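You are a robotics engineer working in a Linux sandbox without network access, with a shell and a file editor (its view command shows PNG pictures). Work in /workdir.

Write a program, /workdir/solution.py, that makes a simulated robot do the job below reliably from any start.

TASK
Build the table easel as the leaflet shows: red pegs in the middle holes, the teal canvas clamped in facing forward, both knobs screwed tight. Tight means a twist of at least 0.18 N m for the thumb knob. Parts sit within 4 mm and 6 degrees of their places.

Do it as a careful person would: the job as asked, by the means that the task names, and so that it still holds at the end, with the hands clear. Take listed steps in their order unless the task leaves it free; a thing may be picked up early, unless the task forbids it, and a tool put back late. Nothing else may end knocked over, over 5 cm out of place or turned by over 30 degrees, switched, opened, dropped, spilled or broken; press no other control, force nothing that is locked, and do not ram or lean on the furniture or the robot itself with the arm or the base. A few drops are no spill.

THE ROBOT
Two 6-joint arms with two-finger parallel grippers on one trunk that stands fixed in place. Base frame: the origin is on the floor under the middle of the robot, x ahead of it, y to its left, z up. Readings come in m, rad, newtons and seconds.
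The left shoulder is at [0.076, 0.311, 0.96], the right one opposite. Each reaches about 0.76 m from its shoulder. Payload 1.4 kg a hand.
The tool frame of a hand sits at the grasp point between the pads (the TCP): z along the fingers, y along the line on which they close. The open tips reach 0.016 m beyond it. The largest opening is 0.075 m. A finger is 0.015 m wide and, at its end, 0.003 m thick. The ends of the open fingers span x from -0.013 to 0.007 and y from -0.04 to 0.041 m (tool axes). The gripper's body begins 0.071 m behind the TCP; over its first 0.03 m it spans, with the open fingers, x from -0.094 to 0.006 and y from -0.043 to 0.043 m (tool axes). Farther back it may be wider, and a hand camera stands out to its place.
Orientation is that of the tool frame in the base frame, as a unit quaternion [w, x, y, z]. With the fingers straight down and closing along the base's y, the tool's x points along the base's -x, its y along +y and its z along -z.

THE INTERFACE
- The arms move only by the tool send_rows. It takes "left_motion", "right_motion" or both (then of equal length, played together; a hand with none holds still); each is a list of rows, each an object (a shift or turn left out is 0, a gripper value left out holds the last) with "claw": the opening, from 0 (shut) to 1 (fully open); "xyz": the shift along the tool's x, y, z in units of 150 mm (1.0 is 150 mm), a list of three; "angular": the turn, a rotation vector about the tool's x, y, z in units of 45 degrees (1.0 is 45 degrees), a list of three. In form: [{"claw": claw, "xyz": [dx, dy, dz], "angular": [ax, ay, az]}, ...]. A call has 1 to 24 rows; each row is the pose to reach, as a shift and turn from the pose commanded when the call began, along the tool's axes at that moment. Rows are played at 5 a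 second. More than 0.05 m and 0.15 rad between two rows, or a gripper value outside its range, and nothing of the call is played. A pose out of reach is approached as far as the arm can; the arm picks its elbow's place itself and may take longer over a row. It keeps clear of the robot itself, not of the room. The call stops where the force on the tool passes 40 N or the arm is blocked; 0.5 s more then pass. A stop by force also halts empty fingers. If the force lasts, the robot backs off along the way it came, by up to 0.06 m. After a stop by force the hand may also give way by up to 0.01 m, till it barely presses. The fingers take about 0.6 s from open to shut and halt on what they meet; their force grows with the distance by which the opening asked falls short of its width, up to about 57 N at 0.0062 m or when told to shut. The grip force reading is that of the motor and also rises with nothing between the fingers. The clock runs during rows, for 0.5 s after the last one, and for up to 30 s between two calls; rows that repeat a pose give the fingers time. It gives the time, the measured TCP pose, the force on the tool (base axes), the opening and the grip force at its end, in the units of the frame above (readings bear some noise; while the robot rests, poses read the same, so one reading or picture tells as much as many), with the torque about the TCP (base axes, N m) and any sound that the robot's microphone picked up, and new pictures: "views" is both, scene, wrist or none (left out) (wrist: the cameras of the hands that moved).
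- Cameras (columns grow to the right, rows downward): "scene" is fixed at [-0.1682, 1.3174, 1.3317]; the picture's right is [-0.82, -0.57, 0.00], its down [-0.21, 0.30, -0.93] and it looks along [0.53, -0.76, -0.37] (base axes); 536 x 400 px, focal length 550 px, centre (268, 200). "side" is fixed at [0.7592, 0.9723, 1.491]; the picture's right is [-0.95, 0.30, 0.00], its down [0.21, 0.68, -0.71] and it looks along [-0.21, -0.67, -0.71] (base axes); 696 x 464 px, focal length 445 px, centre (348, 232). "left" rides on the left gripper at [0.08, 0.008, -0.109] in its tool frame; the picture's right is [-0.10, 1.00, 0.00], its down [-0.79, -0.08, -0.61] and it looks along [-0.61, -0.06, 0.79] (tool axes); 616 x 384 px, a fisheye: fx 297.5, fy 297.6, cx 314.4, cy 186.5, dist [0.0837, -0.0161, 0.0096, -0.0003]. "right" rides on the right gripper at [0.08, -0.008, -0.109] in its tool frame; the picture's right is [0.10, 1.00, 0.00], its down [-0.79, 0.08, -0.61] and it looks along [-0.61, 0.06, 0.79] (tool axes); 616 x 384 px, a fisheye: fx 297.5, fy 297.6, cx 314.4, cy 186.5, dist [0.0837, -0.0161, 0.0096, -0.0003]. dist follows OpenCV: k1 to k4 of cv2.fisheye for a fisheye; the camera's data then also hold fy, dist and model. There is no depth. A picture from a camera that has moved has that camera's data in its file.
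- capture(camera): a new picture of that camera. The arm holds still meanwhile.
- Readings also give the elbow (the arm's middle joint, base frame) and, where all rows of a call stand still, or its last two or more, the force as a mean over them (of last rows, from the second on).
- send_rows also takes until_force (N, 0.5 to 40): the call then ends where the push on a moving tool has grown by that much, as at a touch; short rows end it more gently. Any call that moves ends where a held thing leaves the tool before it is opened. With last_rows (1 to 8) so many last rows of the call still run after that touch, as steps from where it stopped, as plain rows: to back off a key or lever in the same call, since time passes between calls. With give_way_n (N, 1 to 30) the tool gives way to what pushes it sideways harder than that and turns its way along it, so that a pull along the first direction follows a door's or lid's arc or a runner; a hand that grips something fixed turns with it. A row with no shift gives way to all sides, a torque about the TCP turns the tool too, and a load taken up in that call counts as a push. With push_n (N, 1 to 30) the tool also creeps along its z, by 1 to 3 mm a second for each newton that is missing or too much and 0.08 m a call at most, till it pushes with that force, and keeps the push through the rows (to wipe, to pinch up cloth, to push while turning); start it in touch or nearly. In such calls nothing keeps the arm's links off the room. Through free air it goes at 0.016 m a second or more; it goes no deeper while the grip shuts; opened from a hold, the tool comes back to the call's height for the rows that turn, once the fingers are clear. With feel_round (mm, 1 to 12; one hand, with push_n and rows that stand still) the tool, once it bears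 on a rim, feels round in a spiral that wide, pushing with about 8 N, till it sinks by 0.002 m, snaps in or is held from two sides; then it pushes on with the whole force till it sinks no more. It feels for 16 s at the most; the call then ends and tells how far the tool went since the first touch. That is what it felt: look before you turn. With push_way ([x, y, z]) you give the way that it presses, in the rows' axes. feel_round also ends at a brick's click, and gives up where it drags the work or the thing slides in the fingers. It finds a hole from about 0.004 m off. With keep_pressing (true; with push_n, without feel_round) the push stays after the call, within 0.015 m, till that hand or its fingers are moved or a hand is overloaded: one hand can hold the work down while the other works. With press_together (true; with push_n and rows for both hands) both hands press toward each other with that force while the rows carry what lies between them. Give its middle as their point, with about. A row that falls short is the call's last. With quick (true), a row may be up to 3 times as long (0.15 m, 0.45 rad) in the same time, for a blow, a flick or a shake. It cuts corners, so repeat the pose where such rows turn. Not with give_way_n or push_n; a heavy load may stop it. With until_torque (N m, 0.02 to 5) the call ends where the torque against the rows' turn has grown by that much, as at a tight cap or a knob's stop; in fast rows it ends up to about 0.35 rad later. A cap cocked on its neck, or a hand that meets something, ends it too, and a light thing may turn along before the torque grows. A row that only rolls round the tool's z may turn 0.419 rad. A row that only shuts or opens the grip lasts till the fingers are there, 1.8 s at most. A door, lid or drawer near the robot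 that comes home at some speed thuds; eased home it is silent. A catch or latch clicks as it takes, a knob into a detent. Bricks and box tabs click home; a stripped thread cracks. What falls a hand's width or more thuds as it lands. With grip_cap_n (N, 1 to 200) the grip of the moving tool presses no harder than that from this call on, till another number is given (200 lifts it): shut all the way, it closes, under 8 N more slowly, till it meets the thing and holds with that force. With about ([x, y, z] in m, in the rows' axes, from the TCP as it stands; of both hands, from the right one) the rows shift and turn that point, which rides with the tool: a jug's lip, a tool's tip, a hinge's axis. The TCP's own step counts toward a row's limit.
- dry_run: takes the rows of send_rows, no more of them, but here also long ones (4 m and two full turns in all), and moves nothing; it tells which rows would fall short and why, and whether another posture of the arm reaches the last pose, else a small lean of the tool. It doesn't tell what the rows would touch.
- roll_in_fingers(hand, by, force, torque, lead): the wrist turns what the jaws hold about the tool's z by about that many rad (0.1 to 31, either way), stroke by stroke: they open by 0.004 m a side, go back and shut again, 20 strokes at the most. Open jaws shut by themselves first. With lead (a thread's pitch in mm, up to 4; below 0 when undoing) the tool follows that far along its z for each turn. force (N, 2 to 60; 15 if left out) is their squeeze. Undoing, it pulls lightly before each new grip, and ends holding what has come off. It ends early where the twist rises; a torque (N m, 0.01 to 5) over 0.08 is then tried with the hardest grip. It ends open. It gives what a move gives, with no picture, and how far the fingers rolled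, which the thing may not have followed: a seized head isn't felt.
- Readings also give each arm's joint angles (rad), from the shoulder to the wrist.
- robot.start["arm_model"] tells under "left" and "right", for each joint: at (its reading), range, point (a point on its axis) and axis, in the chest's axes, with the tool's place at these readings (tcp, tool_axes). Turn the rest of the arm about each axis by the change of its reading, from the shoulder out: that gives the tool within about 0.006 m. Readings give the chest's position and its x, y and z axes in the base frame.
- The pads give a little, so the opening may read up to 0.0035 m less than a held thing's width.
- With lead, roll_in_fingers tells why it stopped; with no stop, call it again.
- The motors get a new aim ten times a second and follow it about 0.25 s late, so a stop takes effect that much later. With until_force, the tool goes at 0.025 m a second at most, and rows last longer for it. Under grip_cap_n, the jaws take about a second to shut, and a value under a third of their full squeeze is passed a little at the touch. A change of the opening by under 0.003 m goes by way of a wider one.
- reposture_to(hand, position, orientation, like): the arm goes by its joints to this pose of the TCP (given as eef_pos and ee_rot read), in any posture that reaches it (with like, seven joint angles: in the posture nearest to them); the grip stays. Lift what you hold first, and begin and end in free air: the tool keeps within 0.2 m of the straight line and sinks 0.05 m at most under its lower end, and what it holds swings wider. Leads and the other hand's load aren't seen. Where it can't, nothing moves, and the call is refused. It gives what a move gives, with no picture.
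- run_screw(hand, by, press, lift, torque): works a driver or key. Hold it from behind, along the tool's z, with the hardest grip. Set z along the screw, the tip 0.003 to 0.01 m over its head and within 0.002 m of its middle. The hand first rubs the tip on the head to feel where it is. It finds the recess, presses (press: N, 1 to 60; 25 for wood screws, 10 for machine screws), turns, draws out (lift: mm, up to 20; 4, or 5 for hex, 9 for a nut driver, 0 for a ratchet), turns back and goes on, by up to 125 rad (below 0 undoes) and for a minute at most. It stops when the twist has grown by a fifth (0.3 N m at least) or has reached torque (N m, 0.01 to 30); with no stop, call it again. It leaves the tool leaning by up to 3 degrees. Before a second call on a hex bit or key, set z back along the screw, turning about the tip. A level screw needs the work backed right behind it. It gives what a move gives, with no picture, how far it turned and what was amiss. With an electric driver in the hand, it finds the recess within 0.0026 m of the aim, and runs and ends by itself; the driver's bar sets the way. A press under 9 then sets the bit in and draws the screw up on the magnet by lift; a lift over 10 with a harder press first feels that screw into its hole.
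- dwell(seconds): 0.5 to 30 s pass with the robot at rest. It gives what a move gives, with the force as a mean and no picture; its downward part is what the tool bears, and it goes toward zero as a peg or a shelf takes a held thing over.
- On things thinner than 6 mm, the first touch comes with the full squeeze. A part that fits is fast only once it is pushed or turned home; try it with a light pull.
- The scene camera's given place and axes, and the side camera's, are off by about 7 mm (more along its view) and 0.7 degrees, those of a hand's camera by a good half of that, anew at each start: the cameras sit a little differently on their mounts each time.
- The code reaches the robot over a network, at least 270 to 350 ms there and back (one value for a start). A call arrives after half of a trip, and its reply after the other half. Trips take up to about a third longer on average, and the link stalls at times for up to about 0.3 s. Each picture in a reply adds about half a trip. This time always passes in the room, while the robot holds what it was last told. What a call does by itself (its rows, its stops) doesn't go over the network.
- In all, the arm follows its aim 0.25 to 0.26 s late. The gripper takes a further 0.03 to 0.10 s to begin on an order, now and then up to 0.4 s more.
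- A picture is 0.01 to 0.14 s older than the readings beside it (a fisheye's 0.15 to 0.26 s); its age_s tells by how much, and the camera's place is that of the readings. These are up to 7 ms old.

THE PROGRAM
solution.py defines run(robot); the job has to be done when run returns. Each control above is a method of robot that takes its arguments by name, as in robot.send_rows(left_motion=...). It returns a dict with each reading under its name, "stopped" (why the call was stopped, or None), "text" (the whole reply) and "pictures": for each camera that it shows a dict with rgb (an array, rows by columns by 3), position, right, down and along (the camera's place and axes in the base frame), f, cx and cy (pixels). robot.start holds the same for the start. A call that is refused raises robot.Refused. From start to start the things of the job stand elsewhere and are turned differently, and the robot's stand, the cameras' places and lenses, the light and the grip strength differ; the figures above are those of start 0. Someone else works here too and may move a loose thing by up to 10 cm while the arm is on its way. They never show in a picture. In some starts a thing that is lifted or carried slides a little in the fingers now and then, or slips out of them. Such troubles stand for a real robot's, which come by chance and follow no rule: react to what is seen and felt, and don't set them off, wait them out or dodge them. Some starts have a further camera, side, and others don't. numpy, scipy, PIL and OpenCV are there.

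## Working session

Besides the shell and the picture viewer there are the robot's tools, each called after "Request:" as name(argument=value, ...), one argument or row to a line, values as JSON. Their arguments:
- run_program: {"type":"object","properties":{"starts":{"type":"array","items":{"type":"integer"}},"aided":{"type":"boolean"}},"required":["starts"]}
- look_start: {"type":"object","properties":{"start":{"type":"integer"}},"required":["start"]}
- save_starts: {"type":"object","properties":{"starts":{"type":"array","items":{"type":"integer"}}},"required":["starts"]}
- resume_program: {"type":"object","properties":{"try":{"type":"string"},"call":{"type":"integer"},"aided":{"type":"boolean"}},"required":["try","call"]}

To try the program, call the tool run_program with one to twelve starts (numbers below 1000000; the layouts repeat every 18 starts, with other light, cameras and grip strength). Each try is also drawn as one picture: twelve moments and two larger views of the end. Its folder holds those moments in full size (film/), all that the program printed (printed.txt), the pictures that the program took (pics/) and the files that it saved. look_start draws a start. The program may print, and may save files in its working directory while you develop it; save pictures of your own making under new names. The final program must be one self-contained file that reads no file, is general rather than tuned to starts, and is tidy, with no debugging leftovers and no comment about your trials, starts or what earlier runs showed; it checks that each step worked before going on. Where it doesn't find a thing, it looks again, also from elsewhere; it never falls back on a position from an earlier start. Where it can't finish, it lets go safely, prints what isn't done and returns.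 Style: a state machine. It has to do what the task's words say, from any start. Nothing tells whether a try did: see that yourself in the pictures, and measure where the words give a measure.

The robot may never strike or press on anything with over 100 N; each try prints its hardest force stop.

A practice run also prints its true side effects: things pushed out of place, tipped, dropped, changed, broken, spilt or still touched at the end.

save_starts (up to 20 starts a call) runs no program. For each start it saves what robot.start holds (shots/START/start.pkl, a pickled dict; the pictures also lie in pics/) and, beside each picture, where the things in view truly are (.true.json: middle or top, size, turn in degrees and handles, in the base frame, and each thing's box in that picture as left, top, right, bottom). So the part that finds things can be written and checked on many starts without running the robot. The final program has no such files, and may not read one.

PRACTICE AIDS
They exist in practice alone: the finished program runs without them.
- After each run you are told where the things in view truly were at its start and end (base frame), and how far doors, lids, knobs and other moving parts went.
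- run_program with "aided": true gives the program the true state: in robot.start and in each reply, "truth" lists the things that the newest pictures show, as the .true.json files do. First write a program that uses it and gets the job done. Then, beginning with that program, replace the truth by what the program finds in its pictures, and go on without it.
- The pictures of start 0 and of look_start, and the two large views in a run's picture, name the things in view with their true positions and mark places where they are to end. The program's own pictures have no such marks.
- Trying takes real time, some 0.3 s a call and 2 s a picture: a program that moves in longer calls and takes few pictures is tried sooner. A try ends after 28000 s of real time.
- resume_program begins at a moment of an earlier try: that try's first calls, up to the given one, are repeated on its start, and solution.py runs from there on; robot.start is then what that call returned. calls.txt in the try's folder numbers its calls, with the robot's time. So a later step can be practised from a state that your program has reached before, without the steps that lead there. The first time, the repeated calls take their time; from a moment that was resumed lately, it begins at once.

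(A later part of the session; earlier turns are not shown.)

```bash
cd /workdir; cat src/i_stand.py
```

```text
from h_plans import *

# ---------------------------------------------------------------- where the easel should stand

STAND_STEP, STAND_TURN = 0.015, rad(10)
RADII, YAWS = np.arange(0.24, 0.80, 0.02), np.arange(37) * STAND_TURN


def stands_before(arm):
    """Poses of the foot straight ahead of the arm, at each of the radii and yaws."""
    x, y, _ = arm_base(arm.hand)
    return np.array([flat(x + r, y, TABLE_Z, yaw) for r in RADII for yaw in YAWS])


def stand_index(arm, x, y, yaw):
    """Where among those radii and yaws a stand lies, as the arm sees it."""
    dx, dy = x - arm_base(arm.hand)[0], y - arm_base(arm.hand)[1]
    return [(np.hypot(dx, dy) - RADII[0]) / 0.02, (yaw - np.arctan2(dy, dx)) % (2 * np.pi) / STAND_TURN]


class Reach:
    """How well each arm reaches a place of the easel with its tools, wherever the easel stands.
    An arm's zone is the room that has to stay free for picking the part up."""

    def __init__(self, tools, zones):
        self.zones = zones
        self.tables = {arm: np.maximum(fitting_worth(arm, its, stands_before(arm)), -0.2).reshape(len(RADII), -1)
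                       for arm, its in tools.items() if its}

    def at(self, stands):
        worth = np.full(stands.x.shape, -0.2)
        for arm, table in self.tables.items():
            index = stand_index(arm, stands.x, stands.y, stands.yaw)
            blocked = stands.touching(self.zones[arm]) if self.zones.get(arm) else 0
            worth = np.maximum(worth, ndimage.map_coordinates(table, index, order=1, cval=-0.2) - 0.5 * blocked)
        return worth.ravel()


def can_hold(arm, easel, feet, tools, margin):
    """For each pose of the foot and each of these tools on it, whether the arm gets there with
    its links clear of the easel, which is given as (shape, pose on the foot)."""
    Q, spare = arm.solve(feet[:, None] @ tools)
    good = spare > 0.07 + 3 * margin
    T = feet[np.nonzero(good)[0]]
    balls = (link_balls(arm.links(Q[good])[1]) - T[:, None, :3, 3]) @ T[:, :3, :3]
    needed = LINK_RADIUS + TRAVEL_GAP + margin
    good[good] = np.all([shape.gap(apply(inv(local), balls), 2 * needed).min(1) > needed
                         for shape, local in easel], axis=0)
    return good


def easel_parts(belief, foot):
    return [(b.shape, inv(foot.pose) @ b.pose) for b in belief.bodies if b is foot or b.parent is foot]


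class Stands:
    """A lattice of poses of the easel on the table, with the cheapest way to slide it to each."""

    def __init__(self, belief, foot):
        (x, y), yaw = foot.pose[:2, 3], yaw_of(foot.pose)
        axes = [at + STAND_STEP * np.arange(min(round((low - at) / STAND_STEP), 0),
                                            max(round((high - at) / STAND_STEP), 0) + 1)
                for at, low, high in ((x, 0.30, 0.62), (y, -0.1, 0.55))]
        self.x, self.y, self.yaw = np.meshgrid(*axes, yaw + np.arange(36) * STAND_TURN, indexing="ij")
        self.start = np.argmin(np.hypot(self.x - x, self.y - y) + np.abs(self.yaw - yaw))
        self.easel = easel_parts(belief, foot)
        self.points = thinned(np.vstack([apply(local, shape.probes) for shape, local in self.easel])[:, :2])
        self.others = [b for b in belief.bodies if b is not foot and b.parent is None]
        fixed, loose = (self.clearance(placed_as(b for b in self.others if (b.kind in FIXED) == which),
                                       self.x, self.y, self.yaw) for which in (True, False))
        ends = self.placed(oblong(0.226, 0.205, 0)[:, :2], self.x, self.y, self.yaw)
        self.overhang = belief.table.depth(np.stack([*ends, np.full(ends[0].shape, TABLE_Z)], -1)).max(-1)
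        self.room = np.minimum(fixed, loose)
        toll = (1 + 6 * np.clip(1 - self.room / 0.025, 0, 1) ** 2 + 40 * (loose < 0.005)
                + 60 * np.maximum(self.overhang, 0))
        allowed = ((fixed > min(0.008, fixed.flat[self.start] - 0.003))
                   & (self.overhang < max(0.04, self.overhang.flat[self.start] + 0.005)))
        holds = self.holds(belief.arms.values())
        self.cost, self.before = dijkstra(self.graph(toll + 3 / (1 + holds.sum(-1)), allowed, holds),
                                          indices=self.start, return_predecessors=True)

    @staticmethod
    def placed(points, x, y, yaw):
        cos, sin = np.cos(yaw)[..., None], np.sin(yaw)[..., None]
        return (x[..., None] + cos * points[:, 0] - sin * points[:, 1],
                y[..., None] + sin * points[:, 0] + cos * points[:, 1])

    def clearance(self, placed, x, y, yaw):
        grid = clearance_map(placed)
        return np.array([clearance_at(grid, *self.placed(self.points, *row)).min(-1)
                         for row in zip(x, y, yaw)])

    def touching(self, placed):
        """At which stands the easel comes near these placed shapes."""
        return self.clearance(placed, self.x, self.y, self.yaw) < 0.012

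    def holds(self, arms):
        """For each stand, which of the holds on the foot an arm can have there."""
        standing = shift(0, 0, TABLE_Z)
        easel = [(shape, standing @ local) for shape, local in self.easel]
        tools = np.array([g.T for g in GRASPS["foot"] if hand_gaps(
            np.array(pick_path(standing)) @ g.T, opening_for(g.width, 0.007), easel, True).min() > 0.003])
        free = clearance_at(clearance_map(placed_as(b for b in self.others if b.kind in FIXED)),
                            *self.placed(tools[:, :2, 3], self.x, self.y, self.yaw)) > 0.04
        holds = []
        for arm in arms:
            table = can_hold(arm, self.easel, stands_before(arm), tools, 0.008)
            r, yaw = np.round(stand_index(arm, self.x, self.y, self.yaw)).astype(int)
            holds.append(table[np.clip(r, 0, len(RADII) - 1) * len(YAWS) + yaw] & free)
        return np.concatenate(holds, -1)

    def graph(self, toll, allowed, holds):
        index = np.arange(toll.size).reshape(toll.shape)
        holds = np.packbits(holds, -1).reshape(toll.size, -1)
        holds[self.start] = 255
        edges = []
        for step in itertools.product((-1, 0, 1), repeat=3):
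            a, b = index.ravel(), np.roll(index, step, (0, 1, 2)).ravel()
            length = np.hypot(np.hypot(self.x.flat[a] - self.x.flat[b], self.y.flat[a] - self.y.flat[b]),
                              0.12 * STAND_TURN * step[2])
            use = allowed.flat[a] & allowed.flat[b] & (length < 0.05) & (a != b) & (holds[a] & holds[b]).any(1)
            edges.append((a[use], b[use], (length * (toll.flat[a] + toll.flat[b]) / 2)[use]))
        a, b, cost = map(np.concatenate, zip(*edges))
        return sparse.csr_matrix((cost, (a, b)), (toll.size,) * 2)

    def ways(self, reaches, shunned, keep_out):
        """The ways to stands that suit the first of the places to come; first those that suit
        the longest run of them. Stands near the shunned poses or the placed shapes are left out."""
        x, y, yaw = self.x.ravel(), self.y.ravel(), self.yaw.ravel()
        worth = np.array([reach.at(self) for reach in reaches])
        run = np.cumprod(np.clip(worth / 0.55, 0, 1), axis=0)
        merit = (3 * run[0] + 0.6 * (run * worth).sum(0) - 0.5 * self.cost - 1.2 * np.abs(y - 0.15)
                 - 50 * np.maximum(self.overhang.ravel() + 0.005, 0)
                 - 40 * np.maximum(0.02 - self.room.ravel(), 0))
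        merit[(worth[0] < 0.3) | (self.overhang.ravel() > 0.02)] = -np.inf
        merit[self.touching(keep_out).ravel()] = -np.inf
        while True:
            for T in shunned:
                merit[(np.hypot(x - T[0, 3], y - T[1, 3]) < 0.035) & (np.abs(wrap(yaw - yaw_of(T))) < 0.3)] = -np.inf
            nodes = [int(np.argmax(merit))]
            if not np.isfinite(merit[nodes[0]]):
                return
            while nodes[0] != self.start:
                nodes.insert(0, self.before[nodes[0]])
            way = np.column_stack([x[nodes], y[nodes], np.unwrap(yaw[nodes])])
            way[1:-1] = (way[:-2] + 2 * way[1:-1] + way[2:]) / 4
            way = [flat(a, b, TABLE_Z, c) for a, b, c in way]
            shunned = way[-1:]
            yield way

    def in_the_way(self, way):
        """The loose parts that the easel would run into."""
        x, y, yaw = np.array([[(T[0, 3], T[1, 3], yaw_of(T))] for T in way[1:] + way[-1:]]).transpose(2, 0, 1)
        return [body for body in self.others
                if body.kind not in FIXED and self.clearance(placed_as([body]), x, y, yaw).min() < 0.004]


def sliding_hold(planner, foot, path, ignored=()):
    """The hold on the foot that takes it farthest along the path, and how many poses that is;
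    None if there is none."""
    rest = planner.belief.placed([foot, *ignored])
    easel, path, found = easel_parts(planner.belief, foot), np.array(path), []
    for hold in planner.picks(foot, foot.pose, ignored=ignored):
        gaps = Room(hold.arm, hold.opening(0.007), rest).gaps(hold.arm.solve(path @ hold.T)[0], True)
        good = can_hold(hold.arm, easel, path, hold.T[None], 0.0)[:, 0] & (gaps > 0.008)
        count = int(np.cumprod(good[1:]).sum()) + 1
        if count > 1:
            found.append((count * (1 + (count == len(path))) + 4 * hold.worth, hold, count))
    return max(found, key=lambda item: item[0])[1:] if found else None
```

```bash
cd /workdir; cat src/a_geom.py src/b_shapes.py src/c_parts.py
```

```text
import collections
import contextlib
import enum
import functools
import itertools

import cv2
import numpy as np
from scipy import ndimage, sparse
from scipy.sparse.csgraph import dijkstra
from scipy.spatial import ConvexHull
from scipy.spatial.transform import Rotation

# ---------------------------------------------------------------- rigid motions

EX, EY, EZ = np.eye(3)
rad = np.radians


def vec(*values):
    return np.array(values, float)


def unit(v):
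    return np.asarray(v, float) / (np.linalg.norm(v) + 1e-12)


def norm(v):
    return float(np.linalg.norm(v))


def wrap(angle):
    return (angle + np.pi) % (2 * np.pi) - np.pi


def rotation(vector):
    return cv2.Rodrigues(np.array(vector, float))[0]


def rotvec(R):
    return Rotation.from_matrix(R[:3, :3]).as_rotvec()


def pose(R=None, p=None):
    T = np.eye(4)
    if R is not None:
        T[:3, :3] = R
    if p is not None:
        T[:3, 3] = p
    return T


def shift(x, y, z):
    return pose(p=(x, y, z))


def turn(axis, angle):
    return pose(rotation(unit(axis) * angle))


def inv(T):
    return pose(T[:3, :3].T, -T[:3, :3].T @ T[:3, 3])


def apply(T, points):
    return np.asarray(points, float) @ T[:3, :3].T + T[:3, 3]


def moved(T, offset):
    """The pose T, shifted along the base's axes."""
    return pose(T[:3, :3], T[:3, 3] + offset)


def flat(x, y, z, yaw):
    return shift(x, y, z) @ turn(EZ, yaw)


def yaw_of(T):
    return float(np.arctan2(T[1, 0], T[0, 0]))


def frame(p, z, y):
    """A pose at p with the given z axis and its y axis as near to y as can be."""
    z = unit(z)
    x = unit(np.cross(y, z))
    return pose(np.column_stack([x, np.cross(z, x), z]), p)


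def apart(A, B):
    """Distance and angle between two poses."""
    return norm(A[:3, 3] - B[:3, 3]), norm(rotvec(A[:3, :3].T @ B[:3, :3]))


def blend(A, B, s):
    R = A[:3, :3] @ rotation(rotvec(A[:3, :3].T @ B[:3, :3]) * s)
    return pose(R, A[:3, 3] + s * (B[:3, 3] - A[:3, 3]))


# ---------------------------------------------------------------- the arms' kinematics

HANDS = ("left", "right")
SIDE = {"left": 1.0, "right": -1.0}
SHOULDER_Z, UPPER_ARM, FOREARM, WRIST_LINK = 0.96, 0.264, (0.245, 0.06), 0.074
WRIST_IN_TOOL = vec(-0.044, 0.0, -0.1663)
JOINT_LOW = vec(-2.58, -1.535, 0.30, -1.535, -1.535, -2.059)
JOINT_HIGH = vec(2.58, 2.059, 3.054, 1.535, 1.535, 2.059)
TOOL_DOWN = np.diag([-1.0, 1.0, -1.0])


def arm_base(hand):
    return vec(0.06, 0.3 * SIDE[hand], SHOULDER_Z)


def axis_turns(axis, angles):
    """Rotation matrices about the x, y or z axis (0, 1, 2) for an array of angles."""
    R = np.zeros(np.shape(angles) + (3, 3))
    i, j = (axis + 1) % 3, (axis + 2) % 3
    R[..., axis, axis] = 1
    R[..., i, i] = R[..., j, j] = np.cos(angles)
    R[..., j, i], R[..., i, j] = np.sin(angles), -np.sin(angles)
    return R


def forward(hand, q, links=False):
    """The tool's pose at these joint angles (one set or many); with links, also the joints'
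    places and axes."""
    steps = ((0, 0, 0), (0.02, 0, 0), (0, 0, UPPER_ARM), (FOREARM[0], 0, FOREARM[1]),
             (0, 0, -WRIST_LINK), (0, 0, 0))
    angles = q - vec(0, 0, np.pi / 2, np.pi / 2, 0, 0)
    R, p, places, ways = axis_turns(2, 0 * angles[..., 0]), arm_base(hand), [], []
    for k, (axis, step) in enumerate(zip((2, 1, 1, 1, 0, 2), steps)):
        p = p + R @ step
        places.append(p)
        ways.append(R[..., axis])
        R = R @ axis_turns(axis, angles[..., k])
    T = np.zeros(R.shape[:-2] + (4, 4))
    T[..., :3, :3] = R @ TOOL_DOWN
    T[..., :3, 3], T[..., 3, 3] = p - T[..., :3, :3] @ WRIST_IN_TOOL, 1
    return (T, np.stack(places, -2), np.stack(ways, -2)) if links else T


def inverse(hand, T):
    """Joint angles for a tool pose (one or many), and how far the elbow is from stretched
    (below 0: out of reach)."""
    x, y, z = np.moveaxis(T[..., :3, :3] @ WRIST_IN_TOOL + T[..., :3, 3] - arm_base(hand), -1, 0)
    q0 = np.arctan2(y, x)
    M = axis_turns(2, -q0) @ T[..., :3, :3] @ TOOL_DOWN
    pitch = np.arctan2(M[..., 0, 2], M[..., 2, 2])
    q4 = -np.arcsin(np.clip(M[..., 1, 2], -1, 1))
    q5 = np.arctan2(M[..., 1, 0], M[..., 1, 1])
    r = np.hypot(x, y) - 0.02 + WRIST_LINK * np.sin(pitch)
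    h = z + WRIST_LINK * np.cos(pitch)
    fore, kink = np.hypot(*FOREARM), np.arctan2(FOREARM[1], FOREARM[0])
    cos_bend = (r * r + h * h - UPPER_ARM ** 2 - fore ** 2) / (2 * UPPER_ARM * fore)
    bend = np.arccos(np.clip(cos_bend, -1, 1))
    q1 = np.arctan2(r, h) - np.arctan2(fore * np.sin(bend), UPPER_ARM + fore * np.cos(bend))
    q2 = bend + kink
    q = np.stack([q0, q1, q2, wrap(pitch - q1 - q2 + np.pi), q4, q5], -1)
    return q, bend - np.maximum(cos_bend - 1, 0)


def joint_room(q):
    """How far the joints keep from their limits."""
    return np.minimum(q - JOINT_LOW, JOINT_HIGH - q).min(-1)
from a_geom import *

# ---------------------------------------------------------------- shapes: convex solids and their edges

EDGE_STEP = 0.0015


class Solid:
    """A convex solid given by its corners."""

    def __init__(self, corners):
        self.corners = np.array(corners, float)
        hull = ConvexHull(self.corners)
        _, first, face = np.unique(np.round(hull.equations, 5) + 0.0, axis=0,
                                   return_index=True, return_inverse=True)
        self.planes, face = hull.equations[first], face.ravel()
        self.middle = self.corners.mean(0)
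        self.radius = np.linalg.norm(self.corners - self.middle, axis=1).max()
        self.edges = []
        for i, (simplex, neighbours) in enumerate(zip(hull.simplices, hull.neighbors)):
            for k, j in enumerate(neighbours):
                if j > i and face[i] != face[j]:
                    a, b = self.corners[np.delete(simplex, k)]
                    self.edges.append((a, b, self.planes[face[i], :3], self.planes[face[j], :3]))
        self.wires = np.vstack([np.linspace(a, b, 2 + int(norm(b - a) / 0.02)) for a, b, _, _ in self.edges])

    def depth(self, points):
        """About how far the points lie outside (below 0: inside)."""
        return (points @ self.planes[:, :3].T + self.planes[:, 3]).max(-1)

    def hides(self, eye, points, grown):
        """Which points this solid, grown by so much, hides from the eye."""
        rays = points - eye
        length = np.linalg.norm(rays, axis=1)
        toward = self.middle - eye
        along = np.clip(rays @ toward / length, 0, length)
        near = np.flatnonzero(toward @ toward - 2 * along * (rays @ toward / length) + along ** 2
                              < (self.radius + 2 * abs(grown)) ** 2)
        hidden = np.zeros(len(points), bool)
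        if len(near):
            start = self.planes[:, :3] @ eye + self.planes[:, 3] - grown
            slope = rays[near] @ self.planes[:, :3].T
            slope[np.abs(slope) < 1e-12] = 1e-12
            t = -start / slope
            enter = np.where(slope < 0, t, 0.0).max(1)
            hidden[near] = enter < np.minimum(np.where(slope > 0, t, 1.0).min(1), 1.0)
        return hidden


def box(x0, x1, y0, y1, z0, z1):
    return np.array([(x, y, z) for x in (x0, x1) for y in (y0, y1) for z in (z0, z1)], float)


def slab(width, depth, z0, z1, x=0.0, y=0.0):
    return box(x - width / 2, x + width / 2, y - depth / 2, y + depth / 2, z0, z1)


def circle(radius, z, x=0.0, y=0.0, sides=20):
    a = np.arange(sides) * 2 * np.pi / sides
    radius = radius * 2 / (1 + np.cos(np.pi / sides))
    return np.column_stack([x + radius * np.cos(a), y + radius * np.sin(a), np.full(sides, z)])


def turned(*profile):
    """A solid of revolution about z from (radius, z) pairs."""
    return np.vstack([circle(r, z) for r, z in profile])


def oblong(width, depth, z, x=0.0, y=0.0):
    return np.array([(x + a * width / 2, y + b * depth / 2, z)
                     for a, b in ((-1, -1), (1, -1), (1, 1), (-1, 1))])


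class Shape:
    """Convex solids, plus the rims of holes as (outline, normal of the face that they lie in).
    Edges below the level plain_above do not show in pictures."""

    def __init__(self, solids, rims=(), crease=rad(25), plain_above=-1.0):
        self.rims, self.plain_above = rims, plain_above
        self.solids = [Solid(corners) for corners in solids]
        self.corners = np.vstack([s.corners for s in self.solids])
        self.middle = (self.corners.min(0) + self.corners.max(0)) / 2
        self.radius = np.linalg.norm(self.corners - self.middle, axis=1).max()
        lines = [(a, b, n1, n2, n1 @ n2 < np.cos(crease), False)
                 for s in self.solids for a, b, n1, n2 in s.edges]
        for outline, normal in rims:
            lines += [(a, b, normal, unit(outline.mean(0) - (a + b) / 2), True, True)
                      for a, b in zip(outline, np.roll(outline, -1, 0))]
        rows = []
        for a, b, n1, n2, sharp, rim in lines:
            n = max(1, int(round(norm(b - a) / EDGE_STEP)))
            for s in (np.arange(n) + 0.5) / n:
                rows.append(np.r_[a + s * (b - a), unit(b - a), n1, n2, sharp, rim, norm(b - a) / n])
        rows = np.array(rows)
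        self.outer = np.ones(len(rows), bool)
        for face, other in ((rows[:, 6:9], rows[:, 9:12]), (rows[:, 9:12], rows[:, 6:9])):
            inward = face * (face * other).sum(1, keepdims=True) - other
            inward /= np.linalg.norm(inward, axis=1, keepdims=True) + 1e-9
            self.outer &= self.depth(rows[:, 0:3] + 2e-5 * face + 3e-4 * inward) > 0
        self.outer |= rows[:, 13] > 0
        rows = rows[self.outer]
        self.points, self.tangents = rows[:, 0:3], rows[:, 3:6]
        self.normals = rows[:, 6:9], rows[:, 9:12]
        self.sharp, self.rim, self.spacing = rows[:, 12] > 0, rows[:, 13] > 0, rows[:, 14]
        self.lots = np.arange(len(rows)) * 0.6180339887 % 1.0
        self.probes = np.vstack([self.corners, self.points[~self.rim][::3]])
        self.half = self.corners.max(0) - self.middle

    def depth(self, points):
        return np.min([s.depth(points) for s in self.solids], axis=0)

    def gap(self, points, most):
        """How far the points lie outside the shape, up to most."""
        gaps = np.full(points.shape[:-1], most)
        near = (np.abs(points - self.middle) < self.half + most).all(-1)
        if near.any():
            gaps[near] = np.minimum(self.depth(points[near]), most)
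        return gaps

    def hides(self, eye, points, grown=0.0):
        hidden = np.zeros(len(points), bool)
        for solid in self.solids:
            hidden |= solid.hides(eye, points, grown)
        return hidden

    def edges_seen_from(self, eye):
        """The edge samples that face the eye: their numbers, where they appear, the way out of
        the solid there, and whether they lie on its contour."""
        first, second = self.normals
        a, b = (((eye - self.points) * n).sum(1, keepdims=True) for n in self.normals)
        contour = ((a > 0) != (b > 0))[:, 0] & ~self.rim
        k = np.flatnonzero((contour | self.sharp & (a > 0)[:, 0]) & (self.points[:, 2] > self.plain_above))
        first, second, a, b = first[k], second[k], a[k], b[k]
        outward = np.where(((a > 0) != (b > 0)), first * np.abs(b) + second * np.abs(a), first + second)
        outward /= np.linalg.norm(outward, axis=1, keepdims=True)
        return k, self.points[k], np.where(self.rim[k, None], second, outward), contour[k]


def shape_gap(moving, poses, still, T, most):
    """The gap, up to most, between a shape at each of many poses and another shape at T."""
    gaps = np.full(len(poses), most)
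    poses = inv(T) @ poses
    R, p = poses[:, :3, :3], poses[:, :3, 3]
    offset = R @ moving.middle + p - still.middle
    near = (np.abs(offset) < still.half + np.abs(R) @ moving.half + most).all(1)
    near &= (np.abs(offset[:, None] @ R)[:, 0] < moving.half + still.half @ np.abs(R) + most).all(1)
    near = np.flatnonzero(near)
    for first in range(0, len(near), 32):
        k = near[first:first + 32]
        gaps[k] = np.minimum(still.gap(moving.probes @ R[k].transpose(0, 2, 1) + p[k, None], most).min(1),
                             moving.gap((still.probes - p[k, None]) @ R[k], most).min(1))
    return gaps
from b_shapes import *

# ---------------------------------------------------------------- the parts, in metres

TABLE_Z = 0.74
LEAN = rad(12)
POST_X = 0.05
POST_LENGTH, STUD_END, MIDDLE_HOLE = 0.2455, 0.267, 0.070
MORTISE_DEPTH = 0.0378
CUP_X = 0.106

# The top of the foot's cross bar, with z along the uprights and y to the back.
BAR = shift(0, -0.0132, 0.0548) @ turn(EX, -LEAN)
ON_SIDE = turn(EX, np.pi / 2)
BOTH = (-1, 1)

SHAPES = {
    "foot": Shape(
        [slab(0.028, 0.205, 0, 0.034, x=s * 0.099) for s in BOTH]
        + [slab(0.174, 0.030, 0.007, 0.027, y=0.0776), apply(BAR, slab(0.170, 0.038, -0.044, 0))],
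        [(apply(BAR, oblong(0.0204, 0.0144, 0, s * POST_X)), BAR[:3, 2]) for s in BOTH]),
    "upright": Shape(
        [slab(0.020, 0.014, 0, 0.234),
         np.vstack([oblong(0.020, 0.014, 0.234), oblong(0.012, 0.0075, POST_LENGTH)]),
         turned((0.0026, POST_LENGTH), (0.0026, STUD_END - 0.003), (0.0008, STUD_END))],
        [(apply(shift(0, 0, MIDDLE_HOLE + k * 0.02) @ ON_SIDE, circle(0.0033, s * 0.007, sides=12)),
          -s * EY) for s in BOTH for k in (-1, 0, 1)]),
    "peg": Shape([turned((0.007, 0), (0.007, 0.016)),
                  turned((0.0015, -0.02), (0.0029, -0.016), (0.0029, 0))]),
    "ledge": Shape(
        [slab(0.262, 0.058, 0, 0.014), slab(0.152, 0.005, 0.014, 0.020, y=-0.020)],
        [(oblong(0.0213, 0.015, 0.014, s * POST_X, 0.014), EZ) for s in BOTH]
        + [(circle(0.0165, 0.014, s * CUP_X, -0.001, 32), EZ) for s in BOTH]),
    "canvas": Shape([slab(0.152, 0.016, 0, 0.102)]),
    "clamp": Shape(
        [slab(0.140, 0.048, 0.004, 0.017), slab(0.140, 0.005, 0, 0.004, y=-0.0215)],
        [(oblong(0.021, 0.015, 0.017, s * POST_X, 0.009), EZ) for s in BOTH]),
    "rail": Shape([slab(0.140, 0.022, 0, 0.012)],
                  [(circle(0.0036, 0.012, s * POST_X, 0, 12), EZ) for s in BOTH]),
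    "knob": Shape([turned((0.0078, 0), (0.0078, 0.005)),
                   turned((0.0136, 0.005), (0.0136, 0.0175), (0.009, 0.0193), (0.003, 0.020))]),
    "cup": Shape([turned((0.0135, 0), (0.0157, 0.003), (0.0157, 0.013)),
                  turned((0.019, 0.013), (0.019, 0.028))], plain_above=0.02),
    "peg block": Shape([slab(0.084, 0.032, 0, 0.026)]),
    "canvas block": Shape([slab(0.176, 0.060, 0, 0.026)]),
    "leaflet": Shape([[(s * 0.21, y, z) for s in BOTH
                       for y, z in ((-0.0965, 0), (0.045, 0.265), (0.048, 0.263), (-0.093, 0))]]),
}

# How each part lies on the table, and the turns about its z axis that leave it the same.
LYING = {kind: np.eye(4) for kind in SHAPES}
LYING.update(upright=shift(0, 0, 0.007) @ ON_SIDE, peg=shift(0, 0, 0.007) @ ON_SIDE)
SYMMETRY = {"upright": 2, "rail": 2, "peg": 24, "knob": 24, "cup": 24}
SPINS = {kind: np.array([turn(EZ, 2 * np.pi * k / SYMMETRY.get(kind, 1))
                         for k in range(SYMMETRY.get(kind, 1))]) for kind in SHAPES}
ROUND = ("peg", "knob", "cup")


class Place:
    """Where a part belongs, in the foot's frame. It goes in along its own -z, and first meets
    the easel at the distance entry from there."""

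    def __init__(self, kind, x, y, z, entry, turned_by=np.eye(4)):
        self.kind, self.entry = kind, entry
        self.local = BAR @ shift(x, y, z - MORTISE_DEPTH) @ turned_by
        self.body, self.done = None, False


def leaflet_steps():
    """The places in the leaflet's order, step by step."""
    shelf = MIDDLE_HOLE + 0.021
    return [[Place("upright", s * POST_X, 0, 0, MORTISE_DEPTH) for s in BOTH],
            [Place("peg", s * POST_X, -0.007, MIDDLE_HOLE, 0.020, ON_SIDE) for s in BOTH],
            [Place("ledge", 0, -0.014, shelf - 0.014, STUD_END - shelf + 0.014)],
            [Place("canvas", 0, -0.016, shelf, 0.006)],
            [Place("clamp", 0, -0.009, shelf + 0.098, STUD_END - shelf - 0.098)],
            [Place("rail", 0, 0, POST_LENGTH, STUD_END - POST_LENGTH)],
            [Place("knob", s * POST_X, 0, POST_LENGTH + 0.012, STUD_END - POST_LENGTH - 0.012)
             for s in BOTH],
            [Place("cup", s * CUP_X, -0.015, shelf - 0.014, 0.014) for s in BOTH]]


# A finger by its cross-sections: level along the tool's z, thickness, back edge.
FINGER_LEVELS = ((0.0154, 0.0024, -0.0067), (-0.0117, 0.0073, -0.0266),
                 (-0.0494, 0.023, -0.075), (-0.062, 0.0231, -0.090))
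FINGER_FRONT, FULL_OPENING = 0.006, 0.0749


def finger_shape(side):
    a, b, c, d = (np.array([(FINGER_FRONT, 0, z), (FINGER_FRONT, side * thick, z), (back, 0, z),
                            (back, side * 0.002, z)]) for z, thick, back in FINGER_LEVELS)
    return Shape([np.vstack([a, b]), np.vstack([b, c, d])], crease=np.pi)


FINGERS = {side: finger_shape(side) for side in BOTH}
PALM = Shape([box(-0.094, 0.007, -0.045, 0.045, -0.105, -0.067),
              turned((0.033, -0.20), (0.033, -0.105))[::2] + vec(-0.044, 0, 0)])
CAMERA = Shape([np.vstack([box(0.076, 0.088, -0.024, 0.024, -0.142, -0.093),
                           box(0.065, 0.103, -0.024, 0.024, -0.128, -0.109)]),
                box(-0.02, 0.07, -0.014, 0.014, -0.132, -0.110)])
TRUNK = Shape([box(-0.12, 0.155, -0.40, 0.40, 0.80, 0.95)])


@functools.cache
def jaws(opening):
    """Both fingers as one shape, at an opening in whole millimetres."""
    return Shape([solid.corners + s * opening / 2000 * EY
                  for s in BOTH for solid in FINGERS[s].solids], crease=np.pi)
```

```bash
cd /workdir; cat src/j_hands.py src/k_fitting.py
```

```text
from i_stand import *

# ---------------------------------------------------------------- handling parts

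ON_TABLE = vec(0.002, 0.002, 2e-4, 1e-3, 1e-3, 0.02)
IN_HAND = vec(0.0015, 0.0005, 0.0015, 0.012, 0.03, 0.012)
BUMPED = vec(0.001, 0.001, 0, 0, 0, 0.008)
LOST = 2


def table_points(belief, region):
    x, y = np.meshgrid(np.linspace(*region[:2], 16), np.linspace(*region[2:], 20))
    points = np.column_stack([x.ravel(), y.ravel(), np.full(x.size, TABLE_Z + 0.015)])
    return points[belief.table.depth(points) < 0] if belief.table else points


class Hands(Driver):
    """Looks at parts, picks them up, sets them down and slides the easel."""

    def __init__(self, robot):
        super().__init__(robot)
        self.planner, self.views = Planner(self.belief), {}

    def look(self, arm, needed=None):
        """Take a picture and learn from it where the things near the camera are. Tells how well
        the needed body fits the picture."""
        view = self.views[arm] = self.picture(arm)
        eye = self.belief.camera(view)[:3, 3]
        near = [b for b in self.belief.bodies if b is needed or norm(b.middle - eye) < 0.25 + 2 * b.shape.radius]
        fits = self.belief.observe(view, sorted(near, key=lambda b: (b.kind != "foot", -b.shape.radius)), needed)
        self.seen(arm, view, fits)  #D
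        return fits.get(needed)

    def lose(self, body, text):
        body.missed = LOST
        raise Trouble(f"the {body.kind} {text}")

    def cover(self, points, count):
        """Take up to so many pictures that between them show these points on the table."""
        views, wanted, random = [], np.ones(len(points)), self.belief.random
        for _ in range(count):
            options, placed = [], self.belief.placed(self.arms.values())
            for arm in self.arms.values():
                room = self.room(arm)
                room.other = None
                for target in random.choice(points, 4, p=wanted / wanted.sum()):
                    options += [(shown(arm, q, points, placed), arm, q)
                                for q in vantages(arm, target, room, (0.17, 0.42), random)[:8]]
            for shows, arm, q in sorted(options, key=lambda option: -option[0] @ wanted)[:3]:
                try:
                    self.park(self.other(arm))
                    self.travel(arm, q, opening=None if self.belief.held(arm) else FULL_OPENING, patience=60)
                except Trouble:
                    continue
                self.look(arm)
                views.append(self.views[arm])
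                wanted *= 1 - 0.9 * shows
                break
            if len(views) > 1 and wanted.mean() < 0.12:
                break
        return views

    def watch(self, arm, points, bodies, lines=(), shunned=()):
        """Bring the arm's camera to a good look at two bodies, clear of the poses that the other
        hand is to go through. Tells whether it could."""
        other, room = self.other(arm), self.room(arm, FULL_OPENING)
        held = self.belief.held(other)
        room.obstacles += [(shape, T) for T in lines for shape in (jaws(40), PALM, CAMERA)]
        room.obstacles += [(held.shape, T @ held.local) for T in lines if held]
        postures = best_vantages(self.belief, arm, other, points, bodies, room)
        for q in [q for q in postures if all(joint_way(q, old) > 0.12 for old in shunned)][:6]:
            try:
                self.travel(arm, q, opening=None if self.belief.held(arm) else FULL_OPENING, patience=40)
                return True
            except Trouble:
                pass
        return False

    def views_of(self, arm, bodies, point, count=2):
        """Look at two bodies, near this point, from up to so many sides."""
        views = []
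        for _ in range(count):
            if self.watch(arm, [point], bodies, shunned=[view.q for view in views]):
                self.look(arm, bodies[1])
                views.append(self.views[arm])
        return views

    def park(self, arm):
        """Take the arm out to its side; if the other arm is in the way, that one goes first."""
        if joint_way(arm.q, parked(arm)) < 0.03:
            return
        try:
            self.travel(arm, parked(arm), patience=120)
        except Trouble:
            self.travel(self.other(arm), parked(self.other(arm)))
            self.travel(arm, parked(arm))

    def go(self, arm, T, **options):
        """Travel to a pose of the tool; the other arm makes way if it has to."""
        q = arm.solve(T)[0]
        alone = self.room(arm, FULL_OPENING)
        alone.obstacles = []
        way = np.linspace(arm.q, q, 12)
        near_other = alone.gaps(way, True)
        alone.other = None
        if (near_other < alone.gaps(way, True)).any():
            self.park(self.other(arm))
        self.travel(arm, q, **options)

    def withdraw(self, arm):
        """Take the hand straight away from the things round it."""
        T, room, best = arm.tool(), self.room(arm), None
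        x, z = T[:3, 0], T[:3, 2]
        for way in (EZ, EZ - z, -z, x - z, -x - z, x, -x, 0.4 * x - z, -0.4 * x - z):
            for length in (0.03, 0.05):
                goal = moved(T, unit(way) * length)
                Q, spare = arm.solve(np.array([blend(T, goal, s) for s in np.linspace(0, 1, 8)]))
                gaps = room.gaps(Q, True)
                worth = (min(room.gaps(Q[-1])[0], 0.02) + 3 * min(gaps.min() - min(gaps[0], 0.004), 0)
                         + 0.1 * min(spare.min() - 0.03, 0) - 0.05 * length)
                if best is None or worth > best[0]:
                    best = worth, goal
        arm.bias = np.zeros(6)
        self.line(arm, best[1], 0.05)

    def widest_opening(self, hold, T):
        """How far the jaws may open for a grasp with the tool at T."""
        q = hold.arm.solve(T)[0]
        options = [hold.opening(side) for side in (0.013, 0.010, 0.007)]
        gaps = [min(self.room(hold.arm, o).gaps(q, True)[0], 0.008) for o in options]
        return options[np.argmax(gaps)]

    def grip(self, body, hold, way=EZ):
        """Take hold of a body where it is, coming in against this way."""
        arm, belief = hold.arm, self.belief
        if body.parent is None:
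            belief.loosen(body, ON_TABLE * vec(1, 1, 0, 0, 0, 1))
        opening = self.widest_opening(hold, body.pose @ hold.T)
        self.go(arm, moved(body.pose @ hold.T, LIFT * way), opening=opening)
        first = self.look(arm, body)
        if first.lines > 10 and first.quality < NO_FIT:
            self.lose(body, "is not where it was")
        self.hover(arm, moved(body.pose @ hold.T, 0.018 * way))
        second = self.look(arm, body)
        if second.lines > 10 and max(first.quality, second.quality) < FAIR_FIT:
            self.lose(body, "does not lie as it did")
        self.close_on(body, hold.arm, hold.T, hold.grasp.width, hold.skew)
        slid = (inv(body.pose @ hold.T) @ arm.tool())[:3, 3] * vec(1, 0, 1)
        belief.put(body, arm, arm.tool() @ inv(hold.grasp.T @ shift(*slid)), np.zeros(6))
        belief.loosen(body, IN_HAND, arm.tool())
        belief.loosen(body, (0, 0, 0, 0, 0, hold.skew / 3), shift(*arm.tool()[:3, 3]))

    def close_on(self, body, arm, tool, width, skew=0.0):
        """Glide to this pose on the body and shut the jaws; they have to meet it at this width."""
        for _ in range(3):
            self.glide(arm, body.pose @ tool, 0.004)
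            miss = apart(arm.tool(), body.pose @ tool)[0]
            if miss < 0.002:
                break
        print("  grip miss", delta(body.pose @ tool, arm.tool()))  #D
        if miss > 0.006:
            raise Trouble(f"the fingers stop {miss * 1000:.0f} mm from their place on the {body.kind}")
        before = arm.opening
        self.jaws_to(arm, 0.0)
        shut = arm.opening
        print("  opening %.1f" % (shut * 1e3))  #D
        if not -0.004 < shut - width < 0.002 + 0.015 * abs(skew):
            self.jaws_to(arm, before)
            self.lose(body, f"should hold the jaws {width * 1000:.0f} mm apart, but they shut to {shut * 1000:.0f} mm")

    def pick(self, body, hold):
        """Grip a body and lift it. The canvas takes its block along as it turns into the jaws."""
        block = self.belief.block_under(body) if body.kind == "canvas" else None
        offset = block and inv(body.pose) @ block.pose
        self.grip(body, hold)
        if block:
            self.belief.put(block, None, laid_flat(block, body.pose @ offset), ON_TABLE * vec(2, 2, 1, 1, 1, 3))
        before = body.local  #D
        self.line(hold.arm, moved(hold.arm.tool(), LIFT * EZ))
        self.look(hold.arm, body)
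        print("  in hand change", delta(before, body.local))  #D

    def as_held(self, body):
        """The hold in which the body now truly sits."""
        return Hold(body.parent, Grasp(inv(body.local), body.parent.opening + 0.001, 0.0), np.eye(4), 1.0)

    def let_go(self, body, parent, T, doubt):
        arm = body.parent
        self.relax(arm)
        self.belief.put(body, parent, T, doubt)
        self.jaws_to(arm, opening_for(arm.opening, 0.007))
        arm.bias = np.zeros(6)

    def set_down(self, body, spot):
        arm, grasp = body.parent, self.as_held(body).grasp
        tools = [moved(spot, rise * EZ) @ hold.T for rise in (0, 0.003, 0.006)
                 for hold in self.planner.picks(body, moved(spot, rise * EZ), choices=[grasp], arms=[arm])
                 if abs((spot @ hold.T)[2, 1]) < 0.2]
        if not tools:
            raise Trouble(f"the {body.kind} cannot be set down as it is held")
        self.go(arm, moved(tools[0], 0.03 * EZ), speed=0.15)
        self.look(arm, body)
        self.hover(arm, moved(tools[0], 0.008 * EZ))
        self.glide(arm, moved(tools[0], -0.002 * EZ))
        self.let_go(body, None, laid_flat(body, body.pose), ON_TABLE)
        self.withdraw(arm)
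        if self.look(arm, body).quality < NO_FIT:
            body.missed = LOST

    def slide(self, foot, hold, path):
        """Take hold of the easel's foot and slide it along the table through these poses."""
        arm = hold.arm
        self.park(self.other(arm))
        self.grip(foot, hold)
        try:
            for T in path[1:] + path[-1:]:
                self.follow(arm, self.straight(arm, arm.tool(arm.aim), T @ hold.T, 4), 0.06)
                arm.bias = arm.bias + 0.7 * np.clip(arm.aim - arm.q, -0.04, 0.04)
                print("  slid", delta(T, foot.pose), arm.bias * 1e3)  #D
                if apart(T, foot.pose)[0] > 0.013:
                    break
        finally:
            self.let_go(foot, None, laid_flat(foot, foot.pose), ON_TABLE * vec(2, 2, 1, 1, 1, 2))
        self.withdraw(arm)
        self.look(arm, foot)
        print("  easel at", delta(path[-1], foot.pose))  #D
from j_hands import *

# ---------------------------------------------------------------- fitting a part into its place

GAP = 0.006
THREADED = ("ledge", "clamp", "rail")
RINGS = (0.0015, 0.0025, 0.0035, 0.0045, 0.002, 0.003)

# How far past its entry a part has to get to be surely in, and the force that takes it in.
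ENTERING = {"upright": (0.008, 2.0), "peg": (0.008, 1.2), "ledge": (0.02, 0.4), "canvas": (0.003, 0.0),
            "clamp": (0.02, 0.4), "rail": (0.007, 0.8), "knob": (0.002, 0.6), "cup": (0.006, 0.6)}


def misplacement(body, place):
    """How far a part on the easel is from its place: its middle's shift along the place's axes,
    and its angle."""
    E = inv(place.local) @ body.local
    E = E @ nearest_spin(body.kind, inv(E))
    return apply(E, body.shape.middle) - body.shape.middle, norm(rotvec(E))


def nearest_spin(kind, T):
    """Of the turns that leave a part the same, the one nearest to T."""
    if kind in ROUND:
        return turn(EZ, np.arctan2(T[1, 0] - T[0, 1], T[0, 0] + T[1, 1]))
    return min(SPINS[kind], key=lambda spin: norm(rotvec(inv(spin) @ T)))


class Fitting:
    """A part on its way into its place. Its depth is how far it still has to go."""

    def __init__(self, hands, body, place):
        self.hands, self.belief, self.body, self.place = hands, hands.belief, body, place
        self.foot, self.arm, self.watcher = hands.belief.foot, None, None
        self.spin, self.beside, self.entered = np.eye(4), np.zeros(3), False
        self.uprights = sorted((b for b in self.belief.all("upright") if b.parent is self.foot and b is not body),
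                               key=lambda b: abs(b.local[0, 3] - place.local[0, 3]))

    def axis_at(self, depth):
        """The place's frame at this depth, following the uprights as they truly stand."""
        T = self.foot.pose @ off(self.place.local, depth)
        if self.body.kind in THREADED + ("peg", "knob"):
            errors = []
            for upright in self.uprights[:1 + (self.body.kind in THREADED)]:
                ideal = self.foot.pose @ BAR @ shift(np.sign(upright.local[0, 3]) * POST_X, 0, -MORTISE_DEPTH)
                level = min(apply(inv(ideal), T[:3, 3])[2], STUD_END) * EZ
                errors.append(apply(upright.pose, level) - apply(ideal, level))
            T = moved(T, np.mean(errors, axis=0))
        return T

    def part_at(self, depth):
        return self.axis_at(depth) @ self.spin

    def tool_at(self, depth):
        return moved(self.part_at(depth), self.axes() @ self.beside) @ inv(self.body.local)

    def axes(self):
        return (self.foot.pose @ self.place.local)[:3, :3]

    def depth(self):
        return (inv(self.axis_at(0)) @ self.body.pose)[2, 3]

    def tips(self):
        """The points of the part that meet the easel first."""
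        if self.body.kind in THREADED:
            return [apply(inv(self.place.local @ self.spin) @ BAR, (s * POST_X, 0, 0)) * vec(1, 1, 0) for s in BOTH]
        return [vec(0, 0, -0.02 * (self.body.kind == "peg"))]

    def misses(self):
        """How far those points are beside their way, along the place's axes."""
        tips = self.tips()
        return (apply(self.body.pose, tips) - apply(self.part_at(self.depth()), tips)) @ self.axes() * vec(1, 1, 0)

    def push(self, force):
        return -force * self.axes()[:, 2], apply(self.body.local, np.mean(self.tips(), axis=0))

    def look(self):
        return [self.hands.look(arm, self.body) for arm in (self.arm, self.watcher) if arm]

    def recheck(self):
        """Look again after a touch. Once the part is in, the easel guides it better than the
        pictures do; only the canvas has no guides at its sides."""
        self.belief.loosen(self.foot, BUMPED)
        self.belief.loosen(self.body, IN_HAND * 0.7, self.arm.tool())
        self.look()
        if self.entered and self.body.kind != "canvas":
            self.beside = np.clip(self.misses().mean(0), -0.004, 0.004)
        print("seen", delta(self.part_at(0), self.body.pose), tr(self.hands.robot.last, self.body.kind))  #D

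    def get_watched(self, depth):
        other = self.hands.other(self.arm)
        mate = self.uprights[0] if self.body.kind != "upright" else self.foot
        lines = [self.tool_at(d) for d in np.linspace(0, self.place.entry + GAP, 4)] if self.body.parent is self.arm else []
        self.watcher = None
        if self.hands.watch(other, apply(self.part_at(depth), self.tips()), [self.body, mate], lines):
            self.watcher = other
            self.hands.look(other, self.body)

    def look_over(self):
        """Look at the part on the easel with each hand's camera."""
        self.belief.unsettle(self.body)
        for arm in self.hands.arms.values():
            self.hands.views_of(arm, [self.foot, self.body], self.body.middle, 1)

    def at_entry(self):
        return self.depth() < self.place.entry + HOVER and np.abs(self.misses()).max() < 0.015

    def choose_spin(self):
        holds = self.hands.planner.fittings(self.body, self.place, arms=[self.arm],
                                            choices=[self.hands.as_held(self.body).grasp])
        if not holds:
            raise Trouble(f"the {self.body.kind} cannot go into its place as it is held")
        self.spin = holds[0].spin

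    def approach(self):
        self.arm = self.body.parent
        self.choose_spin()
        self.hands.go(self.arm, self.tool_at(self.place.entry + HOVER), speed=0.12)
        self.belief.loosen(self.body, IN_HAND / 2, self.arm.tool())
        self.hands.look(self.arm, self.body)
        self.get_watched(self.place.entry)

    def line_up(self):
        for _ in range(3):
            self.hands.hover(self.arm, self.tool_at(self.place.entry + GAP))
            if max(fit.quality for fit in self.look()) < NO_FIT:
                raise Trouble(f"the {self.body.kind} does not sit in the fingers as it did")
            print("lined", delta(self.part_at(self.place.entry), self.body.pose), "bias", self.arm.bias * 1e3)  #D
            miss = np.linalg.norm(self.misses() - self.beside, axis=1).max()
            if miss < 0.0018 and abs(self.depth() - self.place.entry - GAP) < 0.003:
                return

    def circle(self, radius, force):
        """Rub the part lightly round its aim, so that it drops in where the hole truly is."""
        angles = np.arange(12) * 2 * np.pi / 10
        tool = self.tool_at(self.place.entry - 0.003)
        Q = self.arm.solve(np.array([moved(tool, self.axes() @ vec(np.cos(a), np.sin(a), 0) * radius)
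                                     for a in angles]))[0]
        self.hands.play(self.arm, shaken(Q + give(self.arm, Q, *self.push(force)), np.full(len(Q), 1.4)))
        print(" ring %.1f" % (radius * 1e3), delta(self.part_at(0), self.body.pose))  #D

    def advance(self, goal, force, stride=0.005, patience=4):
        """Work the part in to this depth in short pushes, so that the soft wrist cannot cant it;
        shake harder while it sticks. Tells whether it got there."""
        stalls, least = 0, stride
        while stalls < patience:
            before = self.depth()
            aim = max(before - stride, goal - 0.002)
            self.hands.glide(self.arm, self.tool_at(aim), 0.003, 1.4 + 0.4 * stalls, self.push(force))
            print(" adv %.1f" % (aim * 1e3), delta(self.part_at(0), self.body.pose))  #D
            if self.depth() < goal + 0.0005:
                return True
            stalls = stalls + 1 if before - self.depth() < 0.0012 else 0
            stride = min(stride * 1.6, 0.02) if self.depth() < aim + 0.002 else least
        return False

    def feel_way_in(self):
        """Come down on the entry and search round it. Tells whether the part went in."""
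        entry, (bite, force) = self.place.entry, ENTERING[self.body.kind]
        self.hands.glide(self.arm, self.tool_at(entry - 0.003), 0.002, push=self.push(force / 2))
        print(" in", delta(self.part_at(0), self.body.pose))  #D
        for radius in (0,) + RINGS:
            if radius:
                self.circle(radius, force)
            if self.depth() < entry - 0.002 or not radius:
                self.beside = np.clip(self.misses().mean(0), -0.004, 0.004) * bool(radius)
                self.advance(entry - bite, force, 0.004, 2)
                if self.depth() < entry - 0.75 * bite:
                    self.recheck()
                    return self.depth() < entry - 0.7 * bite
                self.beside = np.zeros(3)
        return False

    def enter(self):
        for attempt in range(5):
            self.beside = np.zeros(3)
            if attempt % 2:
                self.get_watched(self.place.entry)
            self.line_up()
            if self.feel_way_in():
                self.entered = True
                self.beside = np.clip(self.misses().mean(0), -0.004, 0.004) * (self.body.kind != "canvas")
                print("  entered", self.body.kind, attempt, self.beside[:2] * 1e3)  #D
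                return
            self.back_out(GAP)
            self.belief.loosen(self.foot, BUMPED)
            self.belief.loosen(self.body, IN_HAND * 0.7, self.arm.tool())
        raise Trouble(f"the {self.body.kind} does not go into its place")

    def back_out(self, gap):
        """Draw the part straight back until it is so far before its entry."""
        self.arm.aim = self.arm.q
        way = max(self.place.entry + gap - self.depth(), 0) * self.axes()[:, 2]
        self.hands.glide(self.arm, moved(self.arm.tool(), way), 0.003)

    def push_home(self, harder=0.0):
        force = harder + (1.5 if self.body.kind in ("upright", "peg") else 0.2)
        if self.depth() > 0.05:
            self.advance(self.depth() - 0.03, force)
            self.recheck()
        for extra in (0.0, 1.0, 2.5):
            self.advance(-0.001, force + extra, patience=3)
            self.recheck()
            if self.depth() < 0.0015:
                return

    def release(self):
        """Let go of the part on the easel, where it may still drop, and see where it rests."""
        hands, body, belief = self.hands, self.body, self.belief
        depth = max(self.depth(), 0.0)
        hands.let_go(body, self.foot, self.axis_at(depth) @ nearest_spin(body.kind, inv(self.axis_at(0)) @ body.pose),
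                     np.zeros(6))
        self.place.body = body
        belief.loosen(body, (0.0015, 0.0015, 0.0015 + min(depth, 0.005), 0.015, 0.015, 0.01), body.pose)
        belief.loosen(self.foot, BUMPED)
        self.look()
        print("released", delta(self.part_at(0), body.pose), tr(hands.robot.last, body.kind), tr(hands.robot.last, "foot"))  #D

    def install(self):
        """Bring the held part to its place, put it in and take the hand away."""
        self.approach()
        self.enter()
        self.push_home()
        self.release()
        self.hands.withdraw(self.arm)

    def reseat(self):
        """Take hold again of a part that is not quite home, and push it home."""
        way = self.axes()[:, 2]
        holds = self.hands.planner.holds_along(self.body, pick_path(self.body.pose, way), 0.0015)
        if not holds:
            raise Trouble(f"no hand can get at the {self.body.kind} to push it home")
        self.arm, self.entered = holds[0].arm, True
        self.hands.grip(self.body, holds[0], way)
        self.spin = nearest_spin(self.body.kind, inv(self.axis_at(0)) @ self.body.pose)
        self.get_watched(self.depth())
        self.recheck()
        self.push_home(1.0)
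        self.release()
        self.hands.withdraw(self.arm)
```

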